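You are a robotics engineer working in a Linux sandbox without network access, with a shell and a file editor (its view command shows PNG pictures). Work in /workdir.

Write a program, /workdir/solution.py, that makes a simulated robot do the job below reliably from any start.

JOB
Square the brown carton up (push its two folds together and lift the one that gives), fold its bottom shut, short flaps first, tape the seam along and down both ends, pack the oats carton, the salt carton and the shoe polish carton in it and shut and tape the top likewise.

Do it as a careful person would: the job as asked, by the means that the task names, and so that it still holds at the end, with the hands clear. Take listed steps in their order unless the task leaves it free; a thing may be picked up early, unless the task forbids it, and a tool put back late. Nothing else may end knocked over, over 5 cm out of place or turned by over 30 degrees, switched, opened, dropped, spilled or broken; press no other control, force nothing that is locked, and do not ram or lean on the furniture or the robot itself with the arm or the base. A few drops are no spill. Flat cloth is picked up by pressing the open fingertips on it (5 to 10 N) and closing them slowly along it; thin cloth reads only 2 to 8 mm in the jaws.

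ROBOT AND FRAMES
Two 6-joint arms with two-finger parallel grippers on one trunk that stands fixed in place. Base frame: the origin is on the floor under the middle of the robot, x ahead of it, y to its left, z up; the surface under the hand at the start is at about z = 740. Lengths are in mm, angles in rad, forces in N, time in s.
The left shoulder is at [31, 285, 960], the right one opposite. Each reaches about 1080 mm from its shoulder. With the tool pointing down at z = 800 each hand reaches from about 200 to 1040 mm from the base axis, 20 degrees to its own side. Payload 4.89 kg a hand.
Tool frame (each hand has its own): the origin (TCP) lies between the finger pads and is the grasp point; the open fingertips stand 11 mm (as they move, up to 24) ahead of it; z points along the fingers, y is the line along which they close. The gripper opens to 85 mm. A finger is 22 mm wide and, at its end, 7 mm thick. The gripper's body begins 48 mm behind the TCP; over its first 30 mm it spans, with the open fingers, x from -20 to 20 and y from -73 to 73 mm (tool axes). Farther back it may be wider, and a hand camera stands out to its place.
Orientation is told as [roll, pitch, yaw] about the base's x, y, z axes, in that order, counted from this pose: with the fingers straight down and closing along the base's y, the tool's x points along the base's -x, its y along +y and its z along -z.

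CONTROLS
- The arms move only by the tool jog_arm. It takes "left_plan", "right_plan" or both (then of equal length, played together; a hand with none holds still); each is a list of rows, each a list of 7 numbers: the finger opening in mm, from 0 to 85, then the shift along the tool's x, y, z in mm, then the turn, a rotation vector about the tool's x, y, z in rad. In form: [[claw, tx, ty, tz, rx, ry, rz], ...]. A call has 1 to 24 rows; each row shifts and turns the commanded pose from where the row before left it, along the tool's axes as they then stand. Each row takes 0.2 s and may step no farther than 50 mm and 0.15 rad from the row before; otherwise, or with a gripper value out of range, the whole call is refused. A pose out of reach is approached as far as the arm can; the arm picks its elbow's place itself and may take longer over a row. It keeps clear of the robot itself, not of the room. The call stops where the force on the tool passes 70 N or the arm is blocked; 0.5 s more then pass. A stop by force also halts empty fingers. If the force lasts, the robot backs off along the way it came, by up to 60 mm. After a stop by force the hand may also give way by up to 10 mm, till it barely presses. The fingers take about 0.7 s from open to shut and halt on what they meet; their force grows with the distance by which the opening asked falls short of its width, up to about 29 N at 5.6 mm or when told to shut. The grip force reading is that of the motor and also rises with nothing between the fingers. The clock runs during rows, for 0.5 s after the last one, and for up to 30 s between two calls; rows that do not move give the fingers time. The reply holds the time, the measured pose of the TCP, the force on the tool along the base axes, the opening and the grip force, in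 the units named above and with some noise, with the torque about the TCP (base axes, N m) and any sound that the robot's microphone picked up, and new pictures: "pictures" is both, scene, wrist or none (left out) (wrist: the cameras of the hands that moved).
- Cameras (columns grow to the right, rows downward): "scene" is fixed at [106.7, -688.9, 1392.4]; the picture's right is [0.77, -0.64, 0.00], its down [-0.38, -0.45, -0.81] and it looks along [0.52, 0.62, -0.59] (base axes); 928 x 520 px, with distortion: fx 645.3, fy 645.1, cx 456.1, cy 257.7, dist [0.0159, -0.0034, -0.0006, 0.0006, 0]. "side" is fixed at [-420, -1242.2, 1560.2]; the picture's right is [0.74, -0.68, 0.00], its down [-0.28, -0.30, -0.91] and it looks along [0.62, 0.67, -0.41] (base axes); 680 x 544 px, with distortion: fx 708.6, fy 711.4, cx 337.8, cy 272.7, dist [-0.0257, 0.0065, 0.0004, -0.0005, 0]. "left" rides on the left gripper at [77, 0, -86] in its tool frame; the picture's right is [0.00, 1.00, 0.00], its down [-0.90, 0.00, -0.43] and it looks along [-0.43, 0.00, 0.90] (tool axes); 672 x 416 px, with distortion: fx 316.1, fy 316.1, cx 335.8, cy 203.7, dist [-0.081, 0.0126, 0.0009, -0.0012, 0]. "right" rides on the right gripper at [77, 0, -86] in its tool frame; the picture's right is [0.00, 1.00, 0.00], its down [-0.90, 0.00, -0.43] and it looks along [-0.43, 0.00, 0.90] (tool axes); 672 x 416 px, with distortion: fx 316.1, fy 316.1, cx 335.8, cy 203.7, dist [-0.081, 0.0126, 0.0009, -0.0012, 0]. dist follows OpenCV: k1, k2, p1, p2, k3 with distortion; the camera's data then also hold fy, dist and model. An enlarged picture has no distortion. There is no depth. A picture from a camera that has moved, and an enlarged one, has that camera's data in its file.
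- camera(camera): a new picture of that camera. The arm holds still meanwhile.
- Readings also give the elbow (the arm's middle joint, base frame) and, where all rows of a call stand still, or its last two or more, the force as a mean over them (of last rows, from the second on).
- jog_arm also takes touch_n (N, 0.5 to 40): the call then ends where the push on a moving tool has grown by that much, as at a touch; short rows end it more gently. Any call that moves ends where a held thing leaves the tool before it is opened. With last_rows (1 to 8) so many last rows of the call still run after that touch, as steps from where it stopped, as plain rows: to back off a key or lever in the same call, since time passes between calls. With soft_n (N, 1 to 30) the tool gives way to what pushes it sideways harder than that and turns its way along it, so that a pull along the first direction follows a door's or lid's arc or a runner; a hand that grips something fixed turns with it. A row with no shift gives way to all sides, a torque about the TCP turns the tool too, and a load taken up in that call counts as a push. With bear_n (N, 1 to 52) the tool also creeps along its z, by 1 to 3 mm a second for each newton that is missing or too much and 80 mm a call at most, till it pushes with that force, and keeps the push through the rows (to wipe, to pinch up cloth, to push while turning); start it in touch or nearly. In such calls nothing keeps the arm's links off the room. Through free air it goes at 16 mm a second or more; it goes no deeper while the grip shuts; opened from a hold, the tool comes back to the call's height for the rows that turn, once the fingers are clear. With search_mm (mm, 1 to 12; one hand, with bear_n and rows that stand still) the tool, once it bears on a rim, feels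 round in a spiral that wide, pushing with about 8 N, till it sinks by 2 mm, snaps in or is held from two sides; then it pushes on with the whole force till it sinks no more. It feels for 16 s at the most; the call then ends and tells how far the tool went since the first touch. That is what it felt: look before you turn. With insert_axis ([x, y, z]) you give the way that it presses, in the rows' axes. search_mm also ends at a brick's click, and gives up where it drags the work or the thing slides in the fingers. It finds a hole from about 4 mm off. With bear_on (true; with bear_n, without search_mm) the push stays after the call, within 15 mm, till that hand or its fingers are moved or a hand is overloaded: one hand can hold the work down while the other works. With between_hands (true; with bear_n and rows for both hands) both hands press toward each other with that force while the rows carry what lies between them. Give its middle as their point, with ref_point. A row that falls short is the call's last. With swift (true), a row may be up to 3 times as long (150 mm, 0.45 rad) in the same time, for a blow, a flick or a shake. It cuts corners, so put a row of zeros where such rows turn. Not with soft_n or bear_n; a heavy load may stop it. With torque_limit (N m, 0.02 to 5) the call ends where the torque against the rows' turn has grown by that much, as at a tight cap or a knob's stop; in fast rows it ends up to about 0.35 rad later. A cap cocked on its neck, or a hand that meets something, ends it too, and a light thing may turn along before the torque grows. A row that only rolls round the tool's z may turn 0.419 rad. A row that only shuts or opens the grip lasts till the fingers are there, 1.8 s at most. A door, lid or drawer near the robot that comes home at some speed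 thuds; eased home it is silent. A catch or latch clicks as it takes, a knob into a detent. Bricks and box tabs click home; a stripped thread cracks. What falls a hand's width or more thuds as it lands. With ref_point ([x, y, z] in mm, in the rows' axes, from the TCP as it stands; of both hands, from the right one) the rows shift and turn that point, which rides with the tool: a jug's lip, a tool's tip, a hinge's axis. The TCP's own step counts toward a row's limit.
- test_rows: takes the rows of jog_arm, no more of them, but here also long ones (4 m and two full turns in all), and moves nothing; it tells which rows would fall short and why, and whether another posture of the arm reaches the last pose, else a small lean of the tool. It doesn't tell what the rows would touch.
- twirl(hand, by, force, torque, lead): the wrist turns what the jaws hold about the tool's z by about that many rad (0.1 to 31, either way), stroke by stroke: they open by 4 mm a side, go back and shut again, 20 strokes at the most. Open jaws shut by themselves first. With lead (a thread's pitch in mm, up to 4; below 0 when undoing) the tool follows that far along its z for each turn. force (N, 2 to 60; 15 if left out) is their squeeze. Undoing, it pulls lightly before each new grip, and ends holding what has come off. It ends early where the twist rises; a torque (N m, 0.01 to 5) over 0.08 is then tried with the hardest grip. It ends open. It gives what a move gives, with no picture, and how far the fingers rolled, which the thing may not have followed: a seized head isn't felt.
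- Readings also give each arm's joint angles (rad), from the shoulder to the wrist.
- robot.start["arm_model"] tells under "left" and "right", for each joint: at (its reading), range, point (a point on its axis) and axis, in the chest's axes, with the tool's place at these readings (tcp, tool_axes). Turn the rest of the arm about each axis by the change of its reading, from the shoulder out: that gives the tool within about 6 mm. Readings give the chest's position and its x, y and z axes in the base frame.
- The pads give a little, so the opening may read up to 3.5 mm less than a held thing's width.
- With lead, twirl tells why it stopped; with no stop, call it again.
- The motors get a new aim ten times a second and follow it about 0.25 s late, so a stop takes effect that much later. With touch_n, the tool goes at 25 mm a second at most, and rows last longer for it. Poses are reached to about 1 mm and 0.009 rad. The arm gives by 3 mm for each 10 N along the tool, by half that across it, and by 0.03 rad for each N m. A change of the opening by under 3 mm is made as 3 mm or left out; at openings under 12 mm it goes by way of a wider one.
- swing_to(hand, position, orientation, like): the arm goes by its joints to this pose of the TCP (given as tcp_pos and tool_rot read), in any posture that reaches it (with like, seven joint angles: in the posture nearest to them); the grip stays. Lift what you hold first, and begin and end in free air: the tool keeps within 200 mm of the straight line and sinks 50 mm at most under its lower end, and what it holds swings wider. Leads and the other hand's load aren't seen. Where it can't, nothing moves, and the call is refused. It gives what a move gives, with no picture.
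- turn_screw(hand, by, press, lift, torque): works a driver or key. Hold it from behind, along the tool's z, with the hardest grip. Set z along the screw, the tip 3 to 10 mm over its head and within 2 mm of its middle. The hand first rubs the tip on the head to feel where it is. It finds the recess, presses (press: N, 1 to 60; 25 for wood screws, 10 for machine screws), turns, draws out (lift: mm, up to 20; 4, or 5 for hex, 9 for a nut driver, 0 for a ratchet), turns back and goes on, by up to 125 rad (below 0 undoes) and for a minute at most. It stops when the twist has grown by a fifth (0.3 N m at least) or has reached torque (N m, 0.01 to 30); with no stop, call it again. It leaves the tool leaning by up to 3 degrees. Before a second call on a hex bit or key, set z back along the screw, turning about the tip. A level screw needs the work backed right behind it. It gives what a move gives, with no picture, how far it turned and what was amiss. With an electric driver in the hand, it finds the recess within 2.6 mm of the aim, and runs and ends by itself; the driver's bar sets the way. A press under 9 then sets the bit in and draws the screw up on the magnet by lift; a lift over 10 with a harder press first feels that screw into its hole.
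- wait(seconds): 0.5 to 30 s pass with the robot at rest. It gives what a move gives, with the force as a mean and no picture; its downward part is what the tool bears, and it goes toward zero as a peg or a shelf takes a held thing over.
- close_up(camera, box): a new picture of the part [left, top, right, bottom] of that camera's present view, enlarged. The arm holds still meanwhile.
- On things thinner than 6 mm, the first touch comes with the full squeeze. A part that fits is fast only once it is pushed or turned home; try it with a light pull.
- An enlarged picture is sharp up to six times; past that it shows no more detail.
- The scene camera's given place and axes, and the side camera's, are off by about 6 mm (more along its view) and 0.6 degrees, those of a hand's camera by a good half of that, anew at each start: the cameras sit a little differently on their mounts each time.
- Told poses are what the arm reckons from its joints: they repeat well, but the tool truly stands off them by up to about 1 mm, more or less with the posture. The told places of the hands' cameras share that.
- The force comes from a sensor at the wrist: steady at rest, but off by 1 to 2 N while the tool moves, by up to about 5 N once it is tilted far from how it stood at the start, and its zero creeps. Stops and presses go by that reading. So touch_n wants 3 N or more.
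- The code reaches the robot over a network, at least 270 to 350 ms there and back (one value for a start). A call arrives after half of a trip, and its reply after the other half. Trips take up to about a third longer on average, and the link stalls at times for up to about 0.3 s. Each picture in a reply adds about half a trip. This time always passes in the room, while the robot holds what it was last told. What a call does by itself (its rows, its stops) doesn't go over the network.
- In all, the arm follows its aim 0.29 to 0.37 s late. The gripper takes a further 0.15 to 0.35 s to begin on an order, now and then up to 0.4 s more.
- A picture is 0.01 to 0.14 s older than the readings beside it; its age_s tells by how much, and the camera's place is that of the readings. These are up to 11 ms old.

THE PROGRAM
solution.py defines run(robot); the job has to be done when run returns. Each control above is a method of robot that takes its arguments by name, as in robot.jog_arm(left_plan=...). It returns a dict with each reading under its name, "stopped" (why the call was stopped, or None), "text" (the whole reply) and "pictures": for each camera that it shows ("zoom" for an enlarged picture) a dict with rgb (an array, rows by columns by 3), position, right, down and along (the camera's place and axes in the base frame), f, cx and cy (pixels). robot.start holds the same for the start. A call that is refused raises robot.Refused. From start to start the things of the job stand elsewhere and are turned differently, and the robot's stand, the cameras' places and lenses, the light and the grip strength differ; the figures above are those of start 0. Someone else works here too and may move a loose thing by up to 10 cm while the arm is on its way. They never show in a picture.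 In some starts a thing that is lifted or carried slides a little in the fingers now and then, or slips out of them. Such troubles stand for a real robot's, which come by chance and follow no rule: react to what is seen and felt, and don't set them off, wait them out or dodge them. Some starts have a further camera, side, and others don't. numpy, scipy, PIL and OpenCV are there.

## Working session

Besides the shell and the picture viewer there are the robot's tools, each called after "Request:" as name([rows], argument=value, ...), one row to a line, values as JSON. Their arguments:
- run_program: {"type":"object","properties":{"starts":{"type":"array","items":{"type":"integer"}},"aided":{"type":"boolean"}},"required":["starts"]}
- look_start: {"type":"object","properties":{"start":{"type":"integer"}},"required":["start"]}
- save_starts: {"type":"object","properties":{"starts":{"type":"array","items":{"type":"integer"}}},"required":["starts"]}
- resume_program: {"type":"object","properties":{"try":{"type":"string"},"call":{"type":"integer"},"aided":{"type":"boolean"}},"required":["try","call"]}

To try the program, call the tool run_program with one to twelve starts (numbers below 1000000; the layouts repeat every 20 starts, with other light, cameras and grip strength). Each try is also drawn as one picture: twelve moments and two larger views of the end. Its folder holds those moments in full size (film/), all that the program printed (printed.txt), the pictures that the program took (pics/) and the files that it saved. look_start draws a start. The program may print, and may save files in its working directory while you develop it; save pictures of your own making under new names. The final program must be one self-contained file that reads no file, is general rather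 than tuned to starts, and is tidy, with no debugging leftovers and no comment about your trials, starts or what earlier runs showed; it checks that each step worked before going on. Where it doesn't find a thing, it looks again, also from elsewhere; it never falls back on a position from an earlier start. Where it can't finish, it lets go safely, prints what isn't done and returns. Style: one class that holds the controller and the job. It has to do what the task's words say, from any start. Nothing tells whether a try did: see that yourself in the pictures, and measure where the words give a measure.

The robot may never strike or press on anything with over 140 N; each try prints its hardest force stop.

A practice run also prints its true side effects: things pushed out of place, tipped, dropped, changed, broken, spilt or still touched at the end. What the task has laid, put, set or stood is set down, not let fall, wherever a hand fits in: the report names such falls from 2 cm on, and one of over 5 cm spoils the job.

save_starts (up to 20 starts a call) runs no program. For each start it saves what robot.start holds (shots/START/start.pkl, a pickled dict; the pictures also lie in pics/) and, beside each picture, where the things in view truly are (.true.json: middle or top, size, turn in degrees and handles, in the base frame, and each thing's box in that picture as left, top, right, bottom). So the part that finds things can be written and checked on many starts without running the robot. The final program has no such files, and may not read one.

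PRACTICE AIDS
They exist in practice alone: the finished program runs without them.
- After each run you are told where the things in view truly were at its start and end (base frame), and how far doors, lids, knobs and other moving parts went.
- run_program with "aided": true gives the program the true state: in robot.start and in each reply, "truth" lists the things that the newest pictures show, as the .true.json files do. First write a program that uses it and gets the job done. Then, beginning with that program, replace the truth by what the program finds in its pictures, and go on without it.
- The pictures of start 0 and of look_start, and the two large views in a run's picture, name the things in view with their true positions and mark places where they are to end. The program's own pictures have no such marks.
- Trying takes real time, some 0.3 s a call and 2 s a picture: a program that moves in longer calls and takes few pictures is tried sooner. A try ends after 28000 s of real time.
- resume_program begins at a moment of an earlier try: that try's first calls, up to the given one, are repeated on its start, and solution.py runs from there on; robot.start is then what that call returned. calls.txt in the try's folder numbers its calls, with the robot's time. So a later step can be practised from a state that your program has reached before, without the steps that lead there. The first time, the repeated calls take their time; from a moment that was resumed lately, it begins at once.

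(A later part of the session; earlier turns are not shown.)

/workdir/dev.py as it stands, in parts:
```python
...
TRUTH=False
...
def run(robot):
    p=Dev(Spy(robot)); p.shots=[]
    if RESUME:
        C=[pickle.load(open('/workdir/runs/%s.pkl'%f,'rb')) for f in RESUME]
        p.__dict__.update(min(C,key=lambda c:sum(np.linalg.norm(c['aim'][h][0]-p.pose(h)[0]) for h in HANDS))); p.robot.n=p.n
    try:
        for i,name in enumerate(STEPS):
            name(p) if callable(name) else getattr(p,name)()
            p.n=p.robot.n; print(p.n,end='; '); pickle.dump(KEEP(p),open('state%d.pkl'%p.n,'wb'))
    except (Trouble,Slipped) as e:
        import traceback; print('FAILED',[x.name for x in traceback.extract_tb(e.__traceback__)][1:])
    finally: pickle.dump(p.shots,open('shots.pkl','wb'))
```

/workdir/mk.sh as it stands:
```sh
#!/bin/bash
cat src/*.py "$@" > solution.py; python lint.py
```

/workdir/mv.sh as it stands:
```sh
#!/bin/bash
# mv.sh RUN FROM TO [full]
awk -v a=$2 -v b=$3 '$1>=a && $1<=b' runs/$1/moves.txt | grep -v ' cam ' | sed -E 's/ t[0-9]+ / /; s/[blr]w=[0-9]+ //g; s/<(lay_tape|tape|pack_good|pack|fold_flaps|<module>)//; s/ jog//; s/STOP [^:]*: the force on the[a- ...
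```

Request:
run_program(starts=[134,135,136,137,138,139,122,126], aided=true)

```text
start 134: the program ran to its end; ended at 916 s after 340 calls; force stops 0; side effects: none; picture: runs/049_start134/film.png
truly, at the start (base frame, mm): brown carton middle [695.0, -230.0, 742.0], turned -90.0 degrees; oats carton middle [876.0, 49.0, 760.0], turned 110.0 degrees; brown carton inside top [650.0, -230.0, 828.0], turned -90.0 degrees; salt carton middle [696.0, -22.0, 758.0], turned -160.0 degrees; shoe polish carton middle [571.0, 102.0, 755.0], turned 140.0 degrees; brown carton front bottom flap middle [601.0, -230.0, 742.0], turned to 0.0 degrees (shut 90.0, open 0.0); brown carton back bottom flap middle [601.0, -400.0, 752.0], turned to 0.0 degrees (shut 90.0, open 0.0); brown carton left bottom flap middle [605.0, -195.0, 749.0], turned to 0.0 degrees (shut 90.0, open 0.0); eight tile middle [690.0, 310.0, 777.0], turned -90.0 degrees; brown carton right bottom flap middle [605.0, -435.0, 745.0], turned to -0.0 degrees (shut 90.0, open 0.0); three tile middle [690.0, 360.0, 777.0], turned -90.0 degrees; brown carton back wall middle [695.0, -400.0, 752.0], turned to 178.0 degrees (shut 90.0, open 0.0); brown carton left wall middle [695.0, -195.0, 749.0], turned to 2.0 degrees (shut 90.0, open 0.0); seven tile middle [760.0, 310.0, 777.0], turned -90.0 degrees; brown carton right wall middle [695.0, -435.0, 745.0], turned to 2.0 degrees (shut 90.0, open 0.0); zero tile middle [690.0, 410.0, 777.0], turned -90.0 degrees
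truly, at the end (base frame, mm): brown carton middle [682.0, -189.0, 792.0], turned -45.0 degrees; oats carton middle [566.0, -193.0, 767.0], turned 34.0 degrees; brown carton inside top [621.0, -251.0, 748.0], turned -45.0 degrees; salt carton middle [684.0, -301.0, 765.0], turned 64.0 degrees; shoe polish carton middle [620.0, -255.0, 758.0], turned -134.0 degrees; brown carton left top flap middle [565.0, -196.0, 839.0], turned to 89.8 degrees (shut 90.0, open 0.0); brown carton right top flap middle [677.0, -306.0, 839.0], turned to 89.8 degrees (shut 90.0, open 0.0); brown carton left wall middle [534.0, -165.0, 792.0], turned to 89.8 degrees (shut 90.0, open 0.0); brown carton right wall middle [707.0, -336.0, 792.0], turned to 89.8 degrees (shut 90.0, open 0.0); brown carton front top flap middle [651.0, -220.0, 843.0], turned to 90.0 degrees (shut 90.0, open 0.0); brown carton back top flap middle [590.0, -282.0, 843.0], turned to 89.8 degrees (shut 90.0, open 0.0); brown carton left bottom flap middle [565.0, -196.0, 745.0], turned to 89.7 degrees (shut 90.0, open 0.0); brown carton right bottom flap middle [677.0, -306.0, 745.0], turned to 89.7 degrees (shut 90.0, open 0.0); brown carton back wall middle [560.0, -313.0, 792.0], turned to 90.2 degrees (shut 90.0, open 0.0); brown carton front bottom flap middle [651.0, -220.0, 742.0], turned to 90.0 degrees (shut 90.0, open 0.0); brown carton back bottom flap middle [590.0, -282.0, 742.0], turned to 90.0 degrees (shut 90.0, open 0.0)
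truly, parts that move: brown carton front bottom flap turns from 90 (shut) to 0 (open) degrees: 0 at the start, -0.7 to 90.3 on the way, 90 at the end; brown carton back bottom flap turns from 90 (shut) to 0 (open) degrees: 0 at the start, 0 to 90.3 on the way, 90 at the end; brown carton left bottom flap turns from 90 (shut) to 0 (open) degrees: 0 at the start, 0 to 95.7 on the way, 89.7 at the end; brown carton right bottom flap turns from 90 (shut) to 0 (open) degrees: -0 at the start, -0 to 97 on the way, 89.7 at the end; brown carton back wall turns from 90 (shut) to 0 (open) degrees: 178 at the start, 50.5 to 178 on the way, 90.2 at the end; brown carton left wall turns from 90 (shut) to 0 (open) degrees: 2 at the start, 2 to 129.5 on the way, 89.8 at the end; brown carton right wall turns from 90 (shut) to 0 (open) degrees: 2 at the start, 2 to 129.5 on the way, 89.8 at the end; brown carton left top flap turns from 90 (shut) to 0 (open) degrees: 0 at the start, 0 to 96.2 on the way, 89.8 at the end
9; 26; 40; 63; 135; 159; 238; 261; 340;

start 135: the program ran to its end; ended at 498 s after 187 calls; force stops 0; side effects: none; picture: runs/049_start135/film.png
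truly, at the start (base frame, mm): brown carton middle [720.0, -241.0, 742.0], turned -102.0 degrees; oats carton middle [786.0, 69.0, 760.0], turned 71.0 degrees; brown carton inside top [676.0, -231.0, 828.0], turned -102.0 degrees; salt carton middle [654.0, 86.0, 758.0], turned -80.0 degrees; shoe polish carton middle [624.0, -35.0, 755.0], turned 119.0 degrees; brown carton back bottom flap middle [592.0, -387.0, 752.0], turned to 0.0 degrees (shut 90.0, open 0.0); brown carton right bottom flap middle [588.0, -422.0, 745.0], turned to -0.0 degrees (shut 90.0, open 0.0); brown carton back wall middle [684.0, -407.0, 752.0], turned to 178.0 degrees (shut 90.0, open 0.0); brown carton right wall middle [676.0, -441.0, 745.0], turned to 2.0 degrees (shut 90.0, open 0.0); brown carton back top flap middle [775.0, -427.0, 752.0], turned to 0.0 degrees (shut 90.0, open 0.0); brown carton right top flap middle [764.0, -460.0, 745.0], turned to -0.0 degrees (shut 90.0, open 0.0); brown carton front bottom flap middle [628.0, -221.0, 742.0], turned to 0.0 degrees (shut 90.0, open 0.0); eight tile middle [690.0, 310.0, 777.0], turned -90.0 degrees; brown carton left bottom flap middle [640.0, -187.0, 749.0], turned to 0.0 degrees (shut 90.0, open 0.0); brown carton left wall middle [728.0, -207.0, 749.0], turned to 2.0 degrees (shut 90.0, open 0.0); seven tile middle [760.0, 310.0, 777.0], turned -90.0 degrees
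truly, at the end (base frame, mm): brown carton middle [691.0, -196.0, 792.0], turned -45.0 degrees; oats carton middle [578.0, -198.0, 767.0], turned -148.0 degrees; brown carton inside top [629.0, -258.0, 748.0], turned -45.0 degrees; salt carton middle [654.0, 86.0, 758.0], turned -80.0 degrees; shoe polish carton middle [624.0, -35.0, 755.0], turned 119.0 degrees; brown carton back top flap middle [569.0, -319.0, 887.0], turned to 0.6 degrees (shut 90.0, open 0.0); brown carton front top flap middle [691.0, -196.0, 886.0], turned to -0.5 degrees (shut 90.0, open 0.0); brown carton right top flap middle [716.0, -344.0, 883.0], turned to -0.0 degrees (shut 90.0, open 0.0); brown carton left top flap middle [543.0, -172.0, 883.0], turned to -0.0 degrees (shut 90.0, open 0.0); brown carton back wall middle [568.0, -320.0, 793.0], turned to 90.3 degrees (shut 90.0, open 0.0); brown carton right wall middle [716.0, -344.0, 793.0], turned to 89.7 degrees (shut 90.0, open 0.0); brown carton left wall middle [543.0, -172.0, 793.0], turned to 89.7 degrees (shut 90.0, open 0.0); brown carton back bottom flap middle [599.0, -289.0, 742.0], turned to 89.8 degrees (shut 90.0, open 0.0); brown carton front bottom flap middle [660.0, -227.0, 742.0], turned to 89.9 degrees (shut 90.0, open 0.0); brown carton right bottom flap middle [685.0, -314.0, 746.0], turned to 89.7 degrees (shut 90.0, open 0.0); brown carton left bottom flap middle [574.0, -202.0, 746.0], turned to 89.7 degrees (shut 90.0, open 0.0)
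truly, parts that move: brown carton back bottom flap turns from 90 (shut) to 0 (open) degrees: 0 at the start, 0 to 90.3 on the way, 89.8 at the end; brown carton right bottom flap turns from 90 (shut) to 0 (open) degrees: -0 at the start, -0 to 96.8 on the way, 89.7 at the end; brown carton back wall turns from 90 (shut) to 0 (open) degrees: 178 at the start, 50.8 to 178 on the way, 90.3 at the end; brown carton right wall turns from 90 (shut) to 0 (open) degrees: 2 at the start, 2 to 129.2 on the way, 89.7 at the end; brown carton back top flap turns from 90 (shut) to 0 (open) degrees: 0 at the start, -0.6 to 1 on the way, 0.6 at the end; brown carton right top flap turns from 90 (shut) to 0 (open) degrees: -0 at the start, -0 to -0 on the way, -0 at the end; brown carton front bottom flap turns from 90 (shut) to 0 (open) degrees: 0 at the start, -0.9 to 90.3 on the way, 89.9 at the end; brown carton left bottom flap turns from 90 (shut) to 0 (open) degrees: 0 at the start, 0 to 97.4 on the way, 89.7 at the end
9; 26; 40; 63; 140; 164; [187 pack_good<pack: a pose is out of reach] FAILED ['pack', 'pack_good', 'move']

start 136: the program ran to its end; ended at 917 s after 342 calls; force stops 0; side effects: none; picture: runs/049_start136/film.png
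truly, at the start (base frame, mm): brown carton middle [595.0, -80.0, 742.0], turned -90.0 degrees; oats carton middle [726.0, 234.0, 760.0], turned 36.0 degrees; brown carton inside top [550.0, -80.0, 828.0], turned -90.0 degrees; salt carton middle [579.0, 126.0, 758.0], turned 102.0 degrees; shoe polish carton middle [460.0, 166.0, 755.0], turned 34.0 degrees; brown carton right top flap middle [685.0, -285.0, 745.0], turned to -0.0 degrees (shut 90.0, open 0.0); brown carton back top flap middle [689.0, -250.0, 752.0], turned to 0.0 degrees (shut 90.0, open 0.0); brown carton right wall middle [595.0, -285.0, 745.0], turned to 2.0 degrees (shut 90.0, open 0.0); brown carton back wall middle [595.0, -250.0, 752.0], turned to 178.0 degrees (shut 90.0, open 0.0); red tape gun middle [619.0, -521.0, 769.0], turned 10.0 degrees; eight tile middle [590.0, 460.0, 777.0], turned -90.0 degrees; brown carton right bottom flap middle [505.0, -285.0, 745.0], turned to -0.0 degrees (shut 90.0, open 0.0); brown carton back bottom flap middle [501.0, -250.0, 752.0], turned to 0.0 degrees (shut 90.0, open 0.0); seven tile middle [660.0, 460.0, 777.0], turned -90.0 degrees; three tile middle [590.0, 510.0, 777.0], turned -90.0 degrees; leaflet middle [969.0, -165.0, 873.0], turned -90.0 degrees
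truly, at the end (base frame, mm): brown carton middle [662.0, -119.0, 792.0], turned -45.0 degrees; oats carton middle [542.0, -121.0, 767.0], turned -143.0 degrees; brown carton inside top [601.0, -180.0, 748.0], turned -45.0 degrees; salt carton middle [656.0, -241.0, 765.0], turned 50.0 degrees; shoe polish carton middle [597.0, -184.0, 758.0], turned -135.0 degrees; brown carton left top flap middle [546.0, -124.0, 839.0], turned to 89.8 degrees (shut 90.0, open 0.0); brown carton left wall middle [515.0, -93.0, 792.0], turned to 89.8 degrees (shut 90.0, open 0.0); brown carton right top flap middle [656.0, -236.0, 839.0], turned to 89.8 degrees (shut 90.0, open 0.0); brown carton right wall middle [686.0, -267.0, 792.0], turned to 89.8 degrees (shut 90.0, open 0.0); brown carton front top flap middle [632.0, -149.0, 843.0], turned to 90.1 degrees (shut 90.0, open 0.0); brown carton back top flap middle [570.0, -211.0, 843.0], turned to 89.8 degrees (shut 90.0, open 0.0); brown carton left bottom flap middle [546.0, -124.0, 745.0], turned to 89.7 degrees (shut 90.0, open 0.0); red tape gun middle [627.0, -518.0, 769.0], turned 10.0 degrees; brown carton back wall middle [539.0, -241.0, 792.0], turned to 90.2 degrees (shut 90.0, open 0.0); brown carton right bottom flap middle [656.0, -236.0, 745.0], turned to 89.7 degrees (shut 90.0, open 0.0); brown carton front bottom flap middle [632.0, -149.0, 742.0], turned to 90.0 degrees (shut 90.0, open 0.0)
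truly, parts that move: brown carton right top flap turns from 90 (shut) to 0 (open) degrees: -0 at the start, -0 to 99.1 on the way, 89.8 at the end; brown carton back top flap turns from 90 (shut) to 0 (open) degrees: 0 at the start, -0.3 to 90.3 on the way, 89.8 at the end; brown carton right wall turns from 90 (shut) to 0 (open) degrees: 2 at the start, 2 to 128.8 on the way, 89.8 at the end; brown carton back wall turns from 90 (shut) to 0 (open) degrees: 178 at the start, 51.2 to 178 on the way, 90.2 at the end; brown carton right bottom flap turns from 90 (shut) to 0 (open) degrees: -0 at the start, -0 to 98.9 on the way, 89.7 at the end; brown carton back bottom flap turns from 90 (shut) to 0 (open) degrees: 0 at the start, 0 to 90.3 on the way, 90 at the end; brown carton left bottom flap turns from 90 (shut) to 0 (open) degrees: 0 at the start, 0 to 99.1 on the way, 89.7 at the end; brown carton front bottom flap turns from 90 (shut) to 0 (open) degrees: 0 at the start, -0.6 to 90.3 on the way, 90 at the end
9; 33; 47; 70; 148; 172; 248; 271; 342;

start 137: the program ran to its end; ended at 892 s after 332 calls; force stops 0; side effects: none; picture: runs/049_start137/film.png
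truly, at the start (base frame, mm): brown carton middle [595.0, -130.0, 742.0], turned -90.0 degrees; oats carton middle [748.0, 124.0, 760.0], turned 119.0 degrees; brown carton inside top [550.0, -130.0, 828.0], turned -90.0 degrees; salt carton middle [582.0, 66.0, 758.0], turned -98.0 degrees; shoe polish carton middle [565.0, 206.0, 755.0], turned -81.0 degrees; brown carton back wall middle [595.0, -300.0, 752.0], turned to 178.0 degrees (shut 90.0, open 0.0); brown carton back top flap middle [689.0, -300.0, 752.0], turned to 0.0 degrees (shut 90.0, open 0.0); brown carton back bottom flap middle [501.0, -300.0, 752.0], turned to 0.0 degrees (shut 90.0, open 0.0); brown carton right bottom flap middle [505.0, -335.0, 745.0], turned to -0.0 degrees (shut 90.0, open 0.0); brown carton front top flap middle [689.0, -130.0, 742.0], turned to 0.0 degrees (shut 90.0, open 0.0); brown carton left wall middle [595.0, -95.0, 749.0], turned to 2.0 degrees (shut 90.0, open 0.0); brown carton front bottom flap middle [501.0, -130.0, 742.0], turned to 0.0 degrees (shut 90.0, open 0.0); brown carton left top flap middle [685.0, -95.0, 749.0], turned to 0.0 degrees (shut 90.0, open 0.0); brown carton left bottom flap middle [505.0, -95.0, 749.0], turned to 0.0 degrees (shut 90.0, open 0.0); eight tile middle [590.0, 410.0, 777.0], turned -90.0 degrees; red tape gun middle [619.0, -571.0, 769.0], turned 10.0 degrees
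truly, at the end (base frame, mm): brown carton middle [663.0, -118.0, 792.0], turned -44.0 degrees; oats carton middle [539.0, -126.0, 767.0], turned 43.0 degrees; brown carton inside top [603.0, -180.0, 748.0], turned -44.0 degrees; salt carton middle [658.0, -243.0, 765.0], turned -132.0 degrees; shoe polish carton middle [602.0, -181.0, 758.0], turned 46.0 degrees; brown carton left top flap middle [546.0, -126.0, 839.0], turned to 89.8 degrees (shut 90.0, open 0.0); brown carton left wall middle [515.0, -96.0, 792.0], turned to 89.8 degrees (shut 90.0, open 0.0); brown carton right top flap middle [659.0, -235.0, 839.0], turned to 89.8 degrees (shut 90.0, open 0.0); brown carton right wall middle [690.0, -265.0, 792.0], turned to 89.8 degrees (shut 90.0, open 0.0); brown carton front top flap middle [633.0, -149.0, 843.0], turned to 90.0 degrees (shut 90.0, open 0.0); brown carton back top flap middle [572.0, -212.0, 843.0], turned to 89.8 degrees (shut 90.0, open 0.0); brown carton left bottom flap middle [546.0, -126.0, 745.0], turned to 89.7 degrees (shut 90.0, open 0.0); brown carton right bottom flap middle [659.0, -235.0, 745.0], turned to 89.7 degrees (shut 90.0, open 0.0); brown carton back wall middle [542.0, -243.0, 792.0], turned to 90.2 degrees (shut 90.0, open 0.0); red tape gun middle [623.0, -568.0, 769.0], turned 10.0 degrees; brown carton front bottom flap middle [633.0, -149.0, 742.0], turned to 90.0 degrees (shut 90.0, open 0.0)
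truly, parts that move: brown carton back wall turns from 90 (shut) to 0 (open) degrees: 178 at the start, 50.6 to 178 on the way, 90.2 at the end; brown carton back top flap turns from 90 (shut) to 0 (open) degrees: 0 at the start, -0.4 to 90.3 on the way, 89.8 at the end; brown carton back bottom flap turns from 90 (shut) to 0 (open) degrees: 0 at the start, 0 to 90.3 on the way, 90 at the end; brown carton right bottom flap turns from 90 (shut) to 0 (open) degrees: -0 at the start, -0 to 97.3 on the way, 89.7 at the end; brown carton front top flap turns from 90 (shut) to 0 (open) degrees: 0 at the start, -0.6 to 90.3 on the way, 90 at the end; brown carton left wall turns from 90 (shut) to 0 (open) degrees: 2 at the start, 2 to 129.4 on the way, 89.8 at the end; brown carton front bottom flap turns from 90 (shut) to 0 (open) degrees: 0 at the start, -0.6 to 90.3 on the way, 90 at the end; brown carton left top flap turns from 90 (shut) to 0 (open) degrees: 0 at the start, 0 to 97.3 on the way, 89.8 at the end
9; 33; 47; 70; 143; 167; 237; 260; 332;

start 138: the program ran to its end; ended at 943 s after 350 calls; force stops 0; side effects: none; picture: runs/049_start138/film.png
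truly, at the start (base frame, mm): brown carton middle [788.0, -34.0, 742.0], turned -95.0 degrees; oats carton middle [750.0, 269.0, 760.0], turned 102.0 degrees; brown carton inside top [743.0, -30.0, 828.0], turned -95.0 degrees; salt carton middle [613.0, 149.0, 758.0], turned -12.0 degrees; shoe polish carton middle [630.0, 292.0, 755.0], turned 167.0 degrees; eight tile middle [690.0, 510.0, 777.0], turned -90.0 degrees; seven tile middle [760.0, 510.0, 777.0], turned -90.0 degrees; brown carton back bottom flap middle [681.0, -196.0, 752.0], turned to 0.0 degrees (shut 90.0, open 0.0); brown carton right bottom flap middle [682.0, -231.0, 745.0], turned to -0.0 degrees (shut 90.0, open 0.0); three tile middle [690.0, 560.0, 777.0], turned -90.0 degrees; six tile middle [760.0, 560.0, 777.0], turned -90.0 degrees; brown carton front bottom flap middle [694.0, -26.0, 742.0], turned to 0.0 degrees (shut 90.0, open 0.0); brown carton left bottom flap middle [701.0, 8.0, 749.0], turned to 0.0 degrees (shut 90.0, open 0.0); brown carton back wall middle [774.0, -203.0, 752.0], turned to 178.0 degrees (shut 90.0, open 0.0); zero tile middle [690.0, 610.0, 777.0], turned -90.0 degrees; five tile middle [760.0, 610.0, 777.0], turned -90.0 degrees
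truly, at the end (base frame, mm): brown carton middle [713.0, -117.0, 792.0], turned -45.0 degrees; oats carton middle [589.0, -124.0, 767.0], turned 41.0 degrees; brown carton inside top [652.0, -179.0, 748.0], turned -45.0 degrees; salt carton middle [708.0, -240.0, 765.0], turned -129.0 degrees; shoe polish carton middle [652.0, -180.0, 758.0], turned 45.0 degrees; brown carton left top flap middle [596.0, -124.0, 839.0], turned to 89.8 degrees (shut 90.0, open 0.0); brown carton left wall middle [565.0, -94.0, 792.0], turned to 89.9 degrees (shut 90.0, open 0.0); brown carton right top flap middle [708.0, -234.0, 839.0], turned to 89.8 degrees (shut 90.0, open 0.0); brown carton right wall middle [739.0, -265.0, 792.0], turned to 89.9 degrees (shut 90.0, open 0.0); brown carton front top flap middle [683.0, -148.0, 843.0], turned to 90.1 degrees (shut 90.0, open 0.0); brown carton back top flap middle [621.0, -210.0, 843.0], turned to 89.8 degrees (shut 90.0, open 0.0); red tape gun middle [743.0, -448.0, 769.0], turned 32.0 degrees; brown carton left bottom flap middle [596.0, -124.0, 745.0], turned to 89.7 degrees (shut 90.0, open 0.0); brown carton back wall middle [591.0, -241.0, 792.0], turned to 90.1 degrees (shut 90.0, open 0.0); brown carton right bottom flap middle [708.0, -234.0, 745.0], turned to 89.7 degrees (shut 90.0, open 0.0); brown carton front bottom flap middle [683.0, -148.0, 742.0], turned to 90.0 degrees (shut 90.0, open 0.0)
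truly, parts that move: brown carton back bottom flap turns from 90 (shut) to 0 (open) degrees: 0 at the start, 0 to 90.3 on the way, 90 at the end; brown carton right bottom flap turns from 90 (shut) to 0 (open) degrees: -0 at the start, -0 to 98 on the way, 89.7 at the end; brown carton front bottom flap turns from 90 (shut) to 0 (open) degrees: 0 at the start, -0.7 to 90.3 on the way, 90 at the end; brown carton left bottom flap turns from 90 (shut) to 0 (open) degrees: 0 at the start, 0 to 96.4 on the way, 89.7 at the end; brown carton back wall turns from 90 (shut) to 0 (open) degrees: 178 at the start, 51.1 to 178 on the way, 90.1 at the end; brown carton right wall turns from 90 (shut) to 0 (open) degrees: 2 at the start, 2 to 90 on the way, 89.9 at the end; brown carton left wall turns from 90 (shut) to 0 (open) degrees: 2 at the start, 2 to 128.9 on the way, 89.9 at the end; brown carton left top flap turns from 90 (shut) to 0 (open) degrees: 0 at the start, 0 to 97.5 on the way, 89.8 at the end
9; 33; 48; 71; 152; 176; 250; 273; 350;

start 139: the program ran to its end; ended at 81 s after 28 calls; force stops 0; side effects: none; picture: runs/049_start139/film.png
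truly, at the start (base frame, mm): brown carton middle [492.0, -179.0, 742.0], turned -71.0 degrees; oats carton middle [741.0, 93.0, 760.0], turned -122.0 degrees; brown carton inside top [450.0, -194.0, 828.0], turned -71.0 degrees; salt carton middle [520.0, 45.0, 758.0], turned -39.0 degrees; shoe polish carton middle [452.0, 145.0, 755.0], turned -16.0 degrees; brown carton back wall middle [548.0, -340.0, 752.0], turned to 178.0 degrees (shut 90.0, open 0.0); brown carton back top flap middle [637.0, -309.0, 752.0], turned to 0.0 degrees (shut 90.0, open 0.0); brown carton right wall middle [560.0, -373.0, 745.0], turned to 2.0 degrees (shut 90.0, open 0.0); brown carton right top flap middle [645.0, -343.0, 745.0], turned to -0.0 degrees (shut 90.0, open 0.0); seven tile middle [610.0, 360.0, 777.0], turned -90.0 degrees; brown carton back bottom flap middle [460.0, -371.0, 752.0], turned to 0.0 degrees (shut 90.0, open 0.0); brown carton right bottom flap middle [475.0, -402.0, 745.0], turned to -0.0 degrees (shut 90.0, open 0.0); eight tile middle [540.0, 360.0, 777.0], turned -90.0 degrees; brown carton front top flap middle [581.0, -148.0, 742.0], turned to 0.0 degrees (shut 90.0, open 0.0); six tile middle [610.0, 410.0, 777.0], turned -90.0 degrees; brown carton left wall middle [481.0, -146.0, 749.0], turned to 2.0 degrees (shut 90.0, open 0.0)
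truly, at the end (base frame, mm): brown carton middle [528.0, -282.0, 742.0], turned -71.0 degrees; oats carton middle [741.0, 93.0, 760.0], turned -122.0 degrees; brown carton inside top [486.0, -297.0, 828.0], turned -71.0 degrees; salt carton middle [520.0, 45.0, 758.0], turned -39.0 degrees; shoe polish carton middle [452.0, 145.0, 755.0], turned -16.0 degrees; brown carton left wall middle [495.0, -188.0, 826.0], turned to 75.4 degrees (shut 90.0, open 0.0); brown carton right wall middle [576.0, -418.0, 826.0], turned to 75.4 degrees (shut 90.0, open 0.0); brown carton left bottom flap middle [410.0, -218.0, 826.0], turned to 0.0 degrees (shut 90.0, open 0.0); brown carton right bottom flap middle [491.0, -447.0, 825.0], turned to -0.0 degrees (shut 90.0, open 0.0); brown carton right top flap middle [660.0, -388.0, 825.0], turned to -0.0 degrees (shut 90.0, open 0.0); brown carton left top flap middle [580.0, -158.0, 826.0], turned to 0.0 degrees (shut 90.0, open 0.0); brown carton back wall middle [542.0, -323.0, 910.0], turned to 104.6 degrees (shut 90.0, open 0.0); brown carton back bottom flap middle [454.0, -354.0, 910.0], turned to 0.0 degrees (shut 90.0, open 0.0); brown carton back top flap middle [631.0, -292.0, 910.0], turned to 0.0 degrees (shut 90.0, open 0.0); brown carton front bottom flap middle [440.0, -314.0, 742.0], turned to 0.0 degrees (shut 90.0, open 0.0); brown carton front top flap middle [617.0, -251.0, 742.0], turned to 0.1 degrees (shut 90.0, open 0.0)
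truly, parts that move: brown carton back wall turns from 90 (shut) to 0 (open) degrees: 178 at the start, 50.8 to 178 on the way, 104.6 at the end; brown carton back top flap turns from 90 (shut) to 0 (open) degrees: 0 at the start, 0 to 0 on the way, 0 at the end; brown carton right wall turns from 90 (shut) to 0 (open) degrees: 2 at the start, 2 to 129.2 on the way, 75.4 at the end; brown carton right top flap turns from 90 (shut) to 0 (open) degrees: -0 at the start, -0 to -0 on the way, -0 at the end; brown carton back bottom flap turns from 90 (shut) to 0 (open) degrees: 0 at the start, 0 to 0 on the way, 0 at the end; brown carton right bottom flap turns from 90 (shut) to 0 (open) degrees: -0 at the start, -0 to -0 on the way, -0 at the end; brown carton front top flap turns from 90 (shut) to 0 (open) degrees: 0 at the start, 0 to 0.1 on the way, 0.1 at the end; brown carton left wall turns from 90 (shut) to 0 (open) degrees: 2 at the start, 2 to 129.2 on the way, 75.4 at the end
9; 26; [28 flanking<handle: a pose is out of reach] FAILED ['stand_bottom_up', 'handle', 'flanking', 'move']

start 122: the program ran to its end; ended at 939 s after 338 calls; force stops 0; side effects: none; picture: runs/049_start122/film.png
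truly, at the start (base frame, mm): brown carton middle [611.0, -37.0, 742.0], turned -103.0 degrees; oats carton middle [796.0, 183.0, 760.0], turned -124.0 degrees; brown carton inside top [567.0, -27.0, 828.0], turned -103.0 degrees; salt carton middle [617.0, 203.0, 758.0], turned 56.0 degrees; shoe polish carton middle [464.0, 182.0, 755.0], turned -113.0 degrees; brown carton back top flap middle [664.0, -224.0, 752.0], turned to 0.0 degrees (shut 90.0, open 0.0); brown carton back wall middle [572.0, -203.0, 752.0], turned to 178.0 degrees (shut 90.0, open 0.0); eight tile middle [590.0, 460.0, 777.0], turned -90.0 degrees; seven tile middle [660.0, 460.0, 777.0], turned -90.0 degrees; brown carton back bottom flap middle [481.0, -181.0, 752.0], turned to 0.0 degrees (shut 90.0, open 0.0); leaflet middle [924.0, -145.0, 873.0], turned -96.0 degrees; brown carton right bottom flap middle [477.0, -217.0, 745.0], turned to -0.0 degrees (shut 90.0, open 0.0); three tile middle [590.0, 510.0, 777.0], turned -90.0 degrees; six tile middle [660.0, 510.0, 777.0], turned -90.0 degrees; red tape gun middle [642.0, -481.0, 769.0], turned -4.0 degrees; brown carton front top flap middle [702.0, -58.0, 742.0], turned to 0.0 degrees (shut 90.0, open 0.0)
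truly, at the end (base frame, mm): brown carton middle [661.0, -121.0, 792.0], turned -44.0 degrees; oats carton middle [545.0, -123.0, 767.0], turned 35.0 degrees; brown carton inside top [601.0, -182.0, 748.0], turned -44.0 degrees; salt carton middle [660.0, -239.0, 765.0], turned -123.0 degrees; shoe polish carton middle [599.0, -186.0, 758.0], turned 45.0 degrees; brown carton left top flap middle [544.0, -127.0, 839.0], turned to 89.8 degrees (shut 90.0, open 0.0); brown carton left wall middle [514.0, -97.0, 792.0], turned to 89.9 degrees (shut 90.0, open 0.0); brown carton right top flap middle [657.0, -238.0, 839.0], turned to 89.8 degrees (shut 90.0, open 0.0); brown carton right wall middle [687.0, -268.0, 792.0], turned to 89.9 degrees (shut 90.0, open 0.0); brown carton front top flap middle [631.0, -151.0, 843.0], turned to 90.1 degrees (shut 90.0, open 0.0); brown carton back top flap middle [570.0, -214.0, 843.0], turned to 89.8 degrees (shut 90.0, open 0.0); red tape gun middle [655.0, -484.0, 769.0], turned -2.0 degrees; brown carton left bottom flap middle [544.0, -127.0, 745.0], turned to 89.7 degrees (shut 90.0, open 0.0); brown carton back wall middle [540.0, -245.0, 792.0], turned to 90.1 degrees (shut 90.0, open 0.0); brown carton right bottom flap middle [657.0, -238.0, 745.0], turned to 89.7 degrees (shut 90.0, open 0.0); brown carton front bottom flap middle [631.0, -151.0, 742.0], turned to 90.0 degrees (shut 90.0, open 0.0)
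truly, parts that move: brown carton back top flap turns from 90 (shut) to 0 (open) degrees: 0 at the start, -0.5 to 90.3 on the way, 89.8 at the end; brown carton back wall turns from 90 (shut) to 0 (open) degrees: 178 at the start, 50.7 to 178 on the way, 90.1 at the end; brown carton back bottom flap turns from 90 (shut) to 0 (open) degrees: 0 at the start, 0 to 90.3 on the way, 90 at the end; brown carton right bottom flap turns from 90 (shut) to 0 (open) degrees: -0 at the start, -0 to 96.8 on the way, 89.7 at the end; brown carton front top flap turns from 90 (shut) to 0 (open) degrees: 0 at the start, 0 to 90.3 on the way, 90.1 at the end; brown carton left bottom flap turns from 90 (shut) to 0 (open) degrees: 0 at the start, 0 to 96.4 on the way, 89.7 at the end; brown carton front bottom flap turns from 90 (shut) to 0 (open) degrees: 0 at the start, -0.6 to 90.3 on the way, 90 at the end; brown carton right wall turns from 90 (shut) to 0 (open) degrees: 2 at the start, 2 to 129.3 on the way, 89.9 at the end
9; 26; 40; 63; 135; 159; [195 travel<set_good_in: a held thing left the fingers] 244; 267; 338;

start 126: the program ran to its end; ended at 1040 s after 383 calls; force stops 0; side effects: none; picture: runs/049_start126/film.png
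truly, at the start (base frame, mm): brown carton middle [645.0, -230.0, 742.0], turned -90.0 degrees; oats carton middle [727.0, 35.0, 760.0], turned -97.0 degrees; brown carton inside top [600.0, -230.0, 828.0], turned -90.0 degrees; salt carton middle [844.0, 33.0, 758.0], turned 64.0 degrees; shoe polish carton middle [638.0, 44.0, 755.0], turned 102.0 degrees; brown carton back wall middle [645.0, -400.0, 752.0], turned to 178.0 degrees (shut 90.0, open 0.0); brown carton back bottom flap middle [551.0, -400.0, 752.0], turned to 0.0 degrees (shut 90.0, open 0.0); brown carton back top flap middle [739.0, -400.0, 752.0], turned to 0.0 degrees (shut 90.0, open 0.0); brown carton right bottom flap middle [555.0, -435.0, 745.0], turned to -0.0 degrees (shut 90.0, open 0.0); brown carton front bottom flap middle [551.0, -230.0, 742.0], turned to 0.0 degrees (shut 90.0, open 0.0); brown carton front top flap middle [739.0, -230.0, 742.0], turned to 0.0 degrees (shut 90.0, open 0.0); brown carton left wall middle [645.0, -195.0, 749.0], turned to 2.0 degrees (shut 90.0, open 0.0); brown carton left bottom flap middle [555.0, -195.0, 749.0], turned to 0.0 degrees (shut 90.0, open 0.0); brown carton left top flap middle [735.0, -195.0, 749.0], turned to 0.0 degrees (shut 90.0, open 0.0); red tape gun middle [669.0, -671.0, 769.0], turned 10.0 degrees; eight tile middle [640.0, 310.0, 777.0], turned -90.0 degrees
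truly, at the end (base frame, mm): brown carton middle [664.0, -126.0, 792.0], turned -45.0 degrees; oats carton middle [543.0, -132.0, 767.0], turned -144.0 degrees; brown carton inside top [603.0, -187.0, 748.0], turned -45.0 degrees; salt carton middle [665.0, -241.0, 765.0], turned -120.0 degrees; shoe polish carton middle [603.0, -190.0, 758.0], turned 45.0 degrees; brown carton left top flap middle [547.0, -132.0, 839.0], turned to 89.8 degrees (shut 90.0, open 0.0); brown carton left wall middle [516.0, -102.0, 792.0], turned to 89.8 degrees (shut 90.0, open 0.0); brown carton right top flap middle [659.0, -243.0, 839.0], turned to 89.8 degrees (shut 90.0, open 0.0); brown carton right wall middle [689.0, -273.0, 792.0], turned to 89.8 degrees (shut 90.0, open 0.0); brown carton front top flap middle [633.0, -156.0, 843.0], turned to 90.0 degrees (shut 90.0, open 0.0); brown carton back top flap middle [572.0, -219.0, 843.0], turned to 89.8 degrees (shut 90.0, open 0.0); brown carton left bottom flap middle [547.0, -132.0, 745.0], turned to 89.7 degrees (shut 90.0, open 0.0); brown carton back wall middle [542.0, -249.0, 792.0], turned to 90.2 degrees (shut 90.0, open 0.0); brown carton right bottom flap middle [659.0, -243.0, 745.0], turned to 89.7 degrees (shut 90.0, open 0.0); brown carton front bottom flap middle [633.0, -156.0, 742.0], turned to 90.0 degrees (shut 90.0, open 0.0); brown carton back bottom flap middle [572.0, -219.0, 742.0], turned to 90.0 degrees (shut 90.0, open 0.0)
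truly, parts that move: brown carton back wall turns from 90 (shut) to 0 (open) degrees: 178 at the start, 50.7 to 178 on the way, 90.2 at the end; brown carton back bottom flap turns from 90 (shut) to 0 (open) degrees: 0 at the start, 0 to 90.3 on the way, 90 at the end; brown carton back top flap turns from 90 (shut) to 0 (open) degrees: 0 at the start, -0.4 to 90.3 on the way, 89.8 at the end; brown carton right bottom flap turns from 90 (shut) to 0 (open) degrees: -0 at the start, -0 to 95.2 on the way, 89.7 at the end; brown carton front bottom flap turns from 90 (shut) to 0 (open) degrees: 0 at the start, -0.6 to 90.3 on the way, 90 at the end; brown carton front top flap turns from 90 (shut) to 0 (open) degrees: 0 at the start, -0.5 to 90.3 on the way, 90 at the end; brown carton left wall turns from 90 (shut) to 0 (open) degrees: 2 at the start, 2 to 129.3 on the way, 89.8 at the end; brown carton left bottom flap turns from 90 (shut) to 0 (open) degrees: 0 at the start, 0 to 95.5 on the way, 89.7 at the end
9; 26; 41; 64; 139; 163; 238; 261; [281 not firm met 0.65] [283 put_gun_back<tape: a held thing left the fingers] [289 draw_gun 0] [302 no tape] 383;
```

```bash
cd /workdir; ./mv.sh 049_start135 176 187; ./mv.sh 049_start139 24 28; tail -4 runs/049_start139/calls.txt | cut -c1-400; tail -3 runs/049_start135/calls.txt | cut -c1-400; ls runs/049_start139; cat tmp/dry.py | head -70; cat tmp/t2.py
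```

```text
176 travel<set_good_in | l[594 -245 995] F[-0.1 1. -1.2] g52/10 c[631. -259.5 793. ] y-45.0 @oats[605 -234 986 -135 0]
177 set_good_in | l[594 -246 877] F[0.2 1.1 -0.6] g52/10 c[631. -259.5 793. ] y-45.0 @oats[605 -234 869 -135 0]
178 set_good_in | l[594 -246 824] F[0.3 1.1 -1.2] g52/9 c[631. -259.5 793. ] y-45.0 @oats[605 -234 816 -135 0]
179 feel_down<set_good_in | l[593 -245 788] F[0.2 0.6 -1. ] g52/9 c[631. -259.5 793. ] y-45.0 @oats[605 -234 780 -135 0]
180 feel_down<set_good_in | l[594 -246 775] F[-0.1 0.9 0.4] g52/10 TOUCH [630.5 -260. 793. ] y-45.0 @oats[606 -235 767 -135 0]
181 grip<let_go | l[594 -246 776] F[0. 1.1 0.3] g67/0 c[631. -259.5 793. ] y-45.0 @oats[608 -237 767 -135 7]
182 let_go<set_good_in | l[594 -246 831] F[0.3 1.1 -0.2] g67/0 c[631. -259.5 793. ] y-45.0 
183 push_to_end | l[636 -280 849] F[-0.6 0.9 0.4] g0/29 c[631. -259.5 793. ] y-45.0 
184 push_to_end | l[597 -241 788] F[0.4 0.1 0.4] g0/29 c[631. -259. 793.] y-45.0 @oats[581 -203 767 -148 0]
185 push_to_end | l[593 -238 787] F[0.8 0.1 0. ] g0/29 c[629.5 -258. 793. ] y-45.0 @oats[578 -198 767 -148 0]
186 push_to_end | l[599 -243 837] F[-0.3 0.6 -0.5] g0/29 c[629.5 -258. 793. ] y-45.0 
187 pack_good | l[620 -271 965] F[0. 1.3 0.5] g0/29 c[629.5 -258. 793. ] y-45.0 
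24 travel<look | l[378 -144 1192] F[-0.2 2.8 0.6] g85/0 | r[378 -462 1192] F[0.2 -0.3 -0.1] g85/0 c[535.5 -303. 826. ] y-71.0 
26 see lying [534.8 -303.1 828.1] y-70.4 sh75 [-0.9 1. -0.7 -1.1] met 0.84 | c[535.5 -303. 826. ] y-71.0 
27 travel<handle | l[477 -139 901] F[0.5 2.1 -0.3] g85/0 | r[593 -467 901] F[1.6 -1.7 1.1] g85/0 c[535.5 -303. 826. ] y-71.0 
28 handle<stand_bottom_up | l[476 -144 860] F[-0.3 6.1 4.3] g85/0 | r[590 -463 862] F[2.3 -0.1 1.4] g85/0 c[535.5 -303. 826. ] y-71.0 
25 72.7 s camera
26 73.2 s camera
27 78.6 s jog_arm
28 81.1 s jog_arm
185 493.3 s jog_arm
186 495.0 s jog_arm
187 497.8 s jog_arm
calls.txt
film
film.png
moves.txt
pics
printed.txt
shots.pkl
solution.py
state26.pkl
state9.pkl
import sys,glob,inspect; sys.path[:0]=['/workdir','/workdir/tmp']
import kin, numpy as np
exec(''.join(open(f).read() for f in sorted(glob.glob('/workdir/src/*.py'))))
RG={h:np.degrees(kin.M[h]['range']) for h in HANDS}
class Sim:
    def __init__(s):
        s.q={h:np.array(kin.M[h]['at']) for h in HANDS}; s.c={h:kin.fk(h,s.q[h])[:2] for h in HANDS}; s.g={h:85 for h in HANDS}; s.start=dict(s.rd(),arm_model=kin.M,**{'chest position':[0,0,960]}); s.bad={}
    def rd(s):
        o={'stopped':None}
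        for h in HANDS: o.update({h+'_tcp_pos':s.c[h][0],h+'_tool_rot':Rotation.from_matrix(s.c[h][1]@DOWN).as_euler('xyz'),h+'_ft_force':np.zeros(3),h+'_finger_gap':s.g[h],h+'_grip_force':10})
        return o
    def note(s,k,v):
        st=[x for x in inspect.stack(0)[2:9] if x.function not in('move','flanking','travel','jog_arm','look','search','<module>','<dictcomp>','trial')]
        k=(st[0].function if st else "",k); s.bad[k]=min(s.bad.get(k,999),v)
    def wait(s,**k): return s.rd()
    def jog_arm(s,left_plan=None,right_plan=None,**k):
        P={h:p for h,p in zip(HANDS,(left_plan,right_plan)) if p}; n=len(next(iter(P.values()))); acc=0
        for i in range(n):
            for h,p in P.items():
                r=np.array(p[i]); assert np.linalg.norm(r[1:4])<=50 and np.linalg.norm(r[4:])<=.15
                c,R=s.c[h]; s.c[h]=(c+R@r[1:4],R@Rotation.from_rotvec(r[4:]).as_matrix()); s.g[h]=r[0]; acc+=np.linalg.norm(r[1:4])+200*np.linalg.norm(r[4:])
            if acc<45 and i<n-1: continue
            acc=0
            for h in P:
                q0=s.q[h]; q,e=kin.ik(h,*s.c[h],q0,12); D=np.degrees(q)
                if e>5e-3: s.note(h[0]+' reach',-e*300); continue
                s.q[h]=q
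                for j in(0,1,3,4,5,6):
                    m=min(D[j]-RG[h][j,0],RG[h][j,1]-D[j])
                    if m<(12 if j==3 else 6): s.note(h[0]+' q%d'%(j+1),m)
                m=abs(wrap(D[5],0,180))
                if m<12: s.note(h[0]+' sing',m)
            C={h:kin.caps(h,s.q[h],s.p.held[h]=='tape gun') for h in HANDS}; g=kin.gap(C['left'],C['right'])
            if g[0]<12: s.note('arms %s/%s'%g[1:],g[0])
            for h in P:
                for nme in('fore','w12','w2','w3','elbow'):
                    a,b,r=C[h][nme]
                    for t in np.linspace(0,1,5):
                        x=a+(b-a)*t
                        if x[2]-r<790 and x[0]>340: s.note(h[0]+' low '+nme,x[2]-r-740)
                        if s.p.foot and x[0]<s.p.foot+60 and -480<x[1]<20+r:
                            zz=np.clip(x[2],740,1005); d=np.hypot(max(s.p.foot+(zz-740)*.42-x[0],0)*.92,x[2]-zz)-r
                            if d<15: s.note(h[0]+' leaf '+nme,d)
                        k=s.p.carton
                        if k and k['stance']!='lying' and not(nme=='w3' and k['stance']=='upright'):
                            l=turn(Z,-k['yaw'])@(x-k['middle']); d=np.linalg.norm(np.maximum(abs(l)-[124,88,137 if s.p.open else 55],0))-r
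                            if d<10: s.note(h[0]+' box '+nme,d)
        return s.rd()
class Dry(CartonPacker):
    carton=None; open=True; foot=None
    def view(s,h): return None
    def find_carton(s,v,g,f,sp): return dict(g,flaps=np.array(f))
    def find_gun(s,v): return s.gun
    def gun_is_firm(s): return True
    def tape_lies(s): return True
    def turning_place(s): return s.carton['middle'][:2]+[20,-300]
    def look_inside(s,h): s.travel(**{h:(*s.inside(h,0.0, 260.0), 85.0)}, clear=270.0); return np.random.rand(500,3)
    def room_at(s,x): return np.linalg.norm(s.from_carton(x))
    def find_good(s,v,n,near=None): return s.goods[n]
    def feel_down(s,h,d): s.move(**{h:shifted(s.aim[h],(14-d)*Z)}); return 10.
    def press(s,h,pose,d,f,w,g,depth=0): s.open=False; s.move(**{h:pose(5)}); return 5.
    def work_place(s): return s.wp
    def crowding(s,*a): return 0
    def force(s,h): s.k=getattr(s,'k',0)+1; return heading(s.carton['yaw'])*(20 if h=='right' and s.k%4==3 else 0)
    def grip(s,h,g): CartonPacker.grip(s,h,g); return 22 if g==0 else g+6.5
    def handle(s,m): s.k=0; s.open=True; CartonPacker.handle(s,m)
def trial(wp,gun,foot,steps):
    r=Sim(); p=r.p=Dry(r); p.wp=np.array(wp,float); p.gun=np.array(gun,float); p.foot=foot; p.headroom=None
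    p.goods={'oats':np.array([870,50,110.,130,55,40]),'salt':np.array([420,170,-10.,95,52,36]),'shoe polish':np.array([640,300,-70.,75,52,30])}
    p.carton={'stance':'lying','middle':np.array([wp[0]+30,wp[1]-70,828.]),'yaw':-90.,'shear':76}; p.see_carton()
from dry import *
for wp,foot in(((530,-200),740),((620,-229),930),((630,-130),900)):
  for g in ((843,-98,4),(850,-60,90),(830,-150,135)):
    r=Sim(); p=r.p=Dry(r); p.foot=None; p.headroom=None
    p.carton={'stance':'upright','middle':np.r_[wp,792.],'yaw':-45.,'shear':90}; p.see_carton(); r.bad={}
    p.goods={'oats':np.array([640,200,110.,130,55,40]),'salt':np.array([*g,95,52,36.]),'shoe polish':np.array([640,300,-70.,75,52,30])}
    p.pack(); print(wp,g,'; '.join('%s %s %.0f'%(*k,v) for k,v in r.bad.items()),flush=True)
```

```bash
cd /workdir; ./mv.sh 049_start135 164 175; python - <<'E'
s=open('dev.py').read()
s=s.replace("""print('FAILED',[x.name for x in traceback.extract_tb(e.__traceback__)][1:])""","""print('FAILED',[x.name for x in traceback.extract_tb(e.__traceback__)][1:]); open('last.txt','w').write(p.robot.last['text'])""")
open('dev.py','w').write(s)
E
cat > t.py <<'E'
RESUME=['049_start139/state26']; TRUTH=True
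STEPS=['stand_bottom_up']
E
./mk.sh dev.py t.py
```

```text
164 see upright [635.6 -257.8 793.1] y-44.4 sh89 [1.1 0. 1.9 -0.3] met 0.95 | c[631. -259.5 793. ] y-45.0 
165 travel<look | r[477 -417 1156] F[-0.7 0.6 -0.3] g85/0 c[631. -259.5 793. ] y-45.0 
166 see upright [635. -258. 793.1] y-44.7 sh90 [0.9 0.4 4.7 -3.3] met 0.95 | c[631. -259.5 793. ] y-45.0 
167 travel<look_inside | l[609 -261 1009] F[0.1 1.2 0.2] g85/0 c[631. -259.5 793. ] y-45.0 
169 travel<look | l[767 91 1030] F[-0.2 1.2 0.2] g85/0 c[631. -259.5 792.5] y-45.0 
171 travel<take_good | l[791 84 828] F[-0.4 1.4 0. ] g74/0 y-45.0 
172 take_good | l[791 84 767] F[-0.1 1. 0.8] g74/0 y-45.0 
174 grip<grip_good | l[791 84 768] F[-0.3 1.2 3.1] g52/10 y-45.0 
175 travel<set_good_in | l[657 -140 996] F[-0.2 1.1 -1.3] g52/10 c[631. -259.5 793. ] y-45.0 @oats[651 -125 987 -69 0]
```

Request:
resume_program(try="049_start139", call=26)

```text
start 139: the program ran to its end; ended at 81 s after 2 calls; force stops 0; side effects: none; picture: runs/050_start139/film.png
truly, at the start (base frame, mm): brown carton middle [492.0, -179.0, 742.0], turned -71.0 degrees; oats carton middle [741.0, 93.0, 760.0], turned -122.0 degrees; brown carton inside top [450.0, -194.0, 828.0], turned -71.0 degrees; salt carton middle [520.0, 45.0, 758.0], turned -39.0 degrees; shoe polish carton middle [452.0, 145.0, 755.0], turned -16.0 degrees; brown carton back wall middle [548.0, -340.0, 752.0], turned to 178.0 degrees (shut 90.0, open 0.0); brown carton back top flap middle [637.0, -309.0, 752.0], turned to 0.0 degrees (shut 90.0, open 0.0); brown carton right wall middle [560.0, -373.0, 745.0], turned to 2.0 degrees (shut 90.0, open 0.0); brown carton right top flap middle [645.0, -343.0, 745.0], turned to -0.0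 degrees (shut 90.0, open 0.0); seven tile middle [610.0, 360.0, 777.0], turned -90.0 degrees; brown carton back bottom flap middle [460.0, -371.0, 752.0], turned to 0.0 degrees (shut 90.0, open 0.0); brown carton right bottom flap middle [475.0, -402.0, 745.0], turned to -0.0 degrees (shut 90.0, open 0.0); eight tile middle [540.0, 360.0, 777.0], turned -90.0 degrees; brown carton front top flap middle [581.0, -148.0, 742.0], turned to 0.0 degrees (shut 90.0, open 0.0); six tile middle [610.0, 410.0, 777.0], turned -90.0 degrees; brown carton left wall middle [481.0, -146.0, 749.0], turned to 2.0 degrees (shut 90.0, open 0.0)
truly, at the end (base frame, mm): brown carton middle [528.0, -282.0, 742.0], turned -71.0 degrees; oats carton middle [741.0, 93.0, 760.0], turned -122.0 degrees; brown carton inside top [486.0, -297.0, 828.0], turned -71.0 degrees; salt carton middle [520.0, 45.0, 758.0], turned -39.0 degrees; shoe polish carton middle [452.0, 145.0, 755.0], turned -16.0 degrees; brown carton left wall middle [495.0, -188.0, 826.0], turned to 75.4 degrees (shut 90.0, open 0.0); brown carton right wall middle [576.0, -418.0, 826.0], turned to 75.4 degrees (shut 90.0, open 0.0); brown carton left bottom flap middle [410.0, -218.0, 826.0], turned to 0.0 degrees (shut 90.0, open 0.0); brown carton right bottom flap middle [491.0, -447.0, 825.0], turned to -0.0 degrees (shut 90.0, open 0.0); brown carton right top flap middle [660.0, -388.0, 825.0], turned to -0.0 degrees (shut 90.0, open 0.0); brown carton left top flap middle [580.0, -158.0, 826.0], turned to 0.0 degrees (shut 90.0, open 0.0); brown carton back wall middle [542.0, -323.0, 910.0], turned to 104.6 degrees (shut 90.0, open 0.0); brown carton back bottom flap middle [454.0, -354.0, 910.0], turned to 0.0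 degrees (shut 90.0, open 0.0); brown carton back top flap middle [631.0, -292.0, 910.0], turned to 0.0 degrees (shut 90.0, open 0.0); brown carton front bottom flap middle [440.0, -314.0, 742.0], turned to 0.0 degrees (shut 90.0, open 0.0); brown carton front top flap middle [617.0, -251.0, 742.0], turned to 0.1 degrees (shut 90.0, open 0.0)
truly, parts that move: brown carton back wall turns from 90 (shut) to 0 (open) degrees: 178 at the start, 50.8 to 178 on the way, 104.6 at the end; brown carton back top flap turns from 90 (shut) to 0 (open) degrees: 0 at the start, 0 to 0 on the way, 0 at the end; brown carton right wall turns from 90 (shut) to 0 (open) degrees: 2 at the start, 2 to 129.2 on the way, 75.4 at the end; brown carton right top flap turns from 90 (shut) to 0 (open) degrees: -0 at the start, -0 to -0 on the way, -0 at the end; brown carton back bottom flap turns from 90 (shut) to 0 (open) degrees: 0 at the start, 0 to 0 on the way, 0 at the end; brown carton right bottom flap turns from 90 (shut) to 0 (open) degrees: -0 at the start, -0 to -0 on the way, -0 at the end; brown carton front top flap turns from 90 (shut) to 0 (open) degrees: 0 at the start, 0 to 0.1 on the way, 0.1 at the end; brown carton left wall turns from 90 (shut) to 0 (open) degrees: 2 at the start, 2 to 129.2 on the way, 75.4 at the end
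[28 flanking<handle: a pose is out of reach] FAILED ['stand_bottom_up', 'handle', 'flanking', 'move']
```

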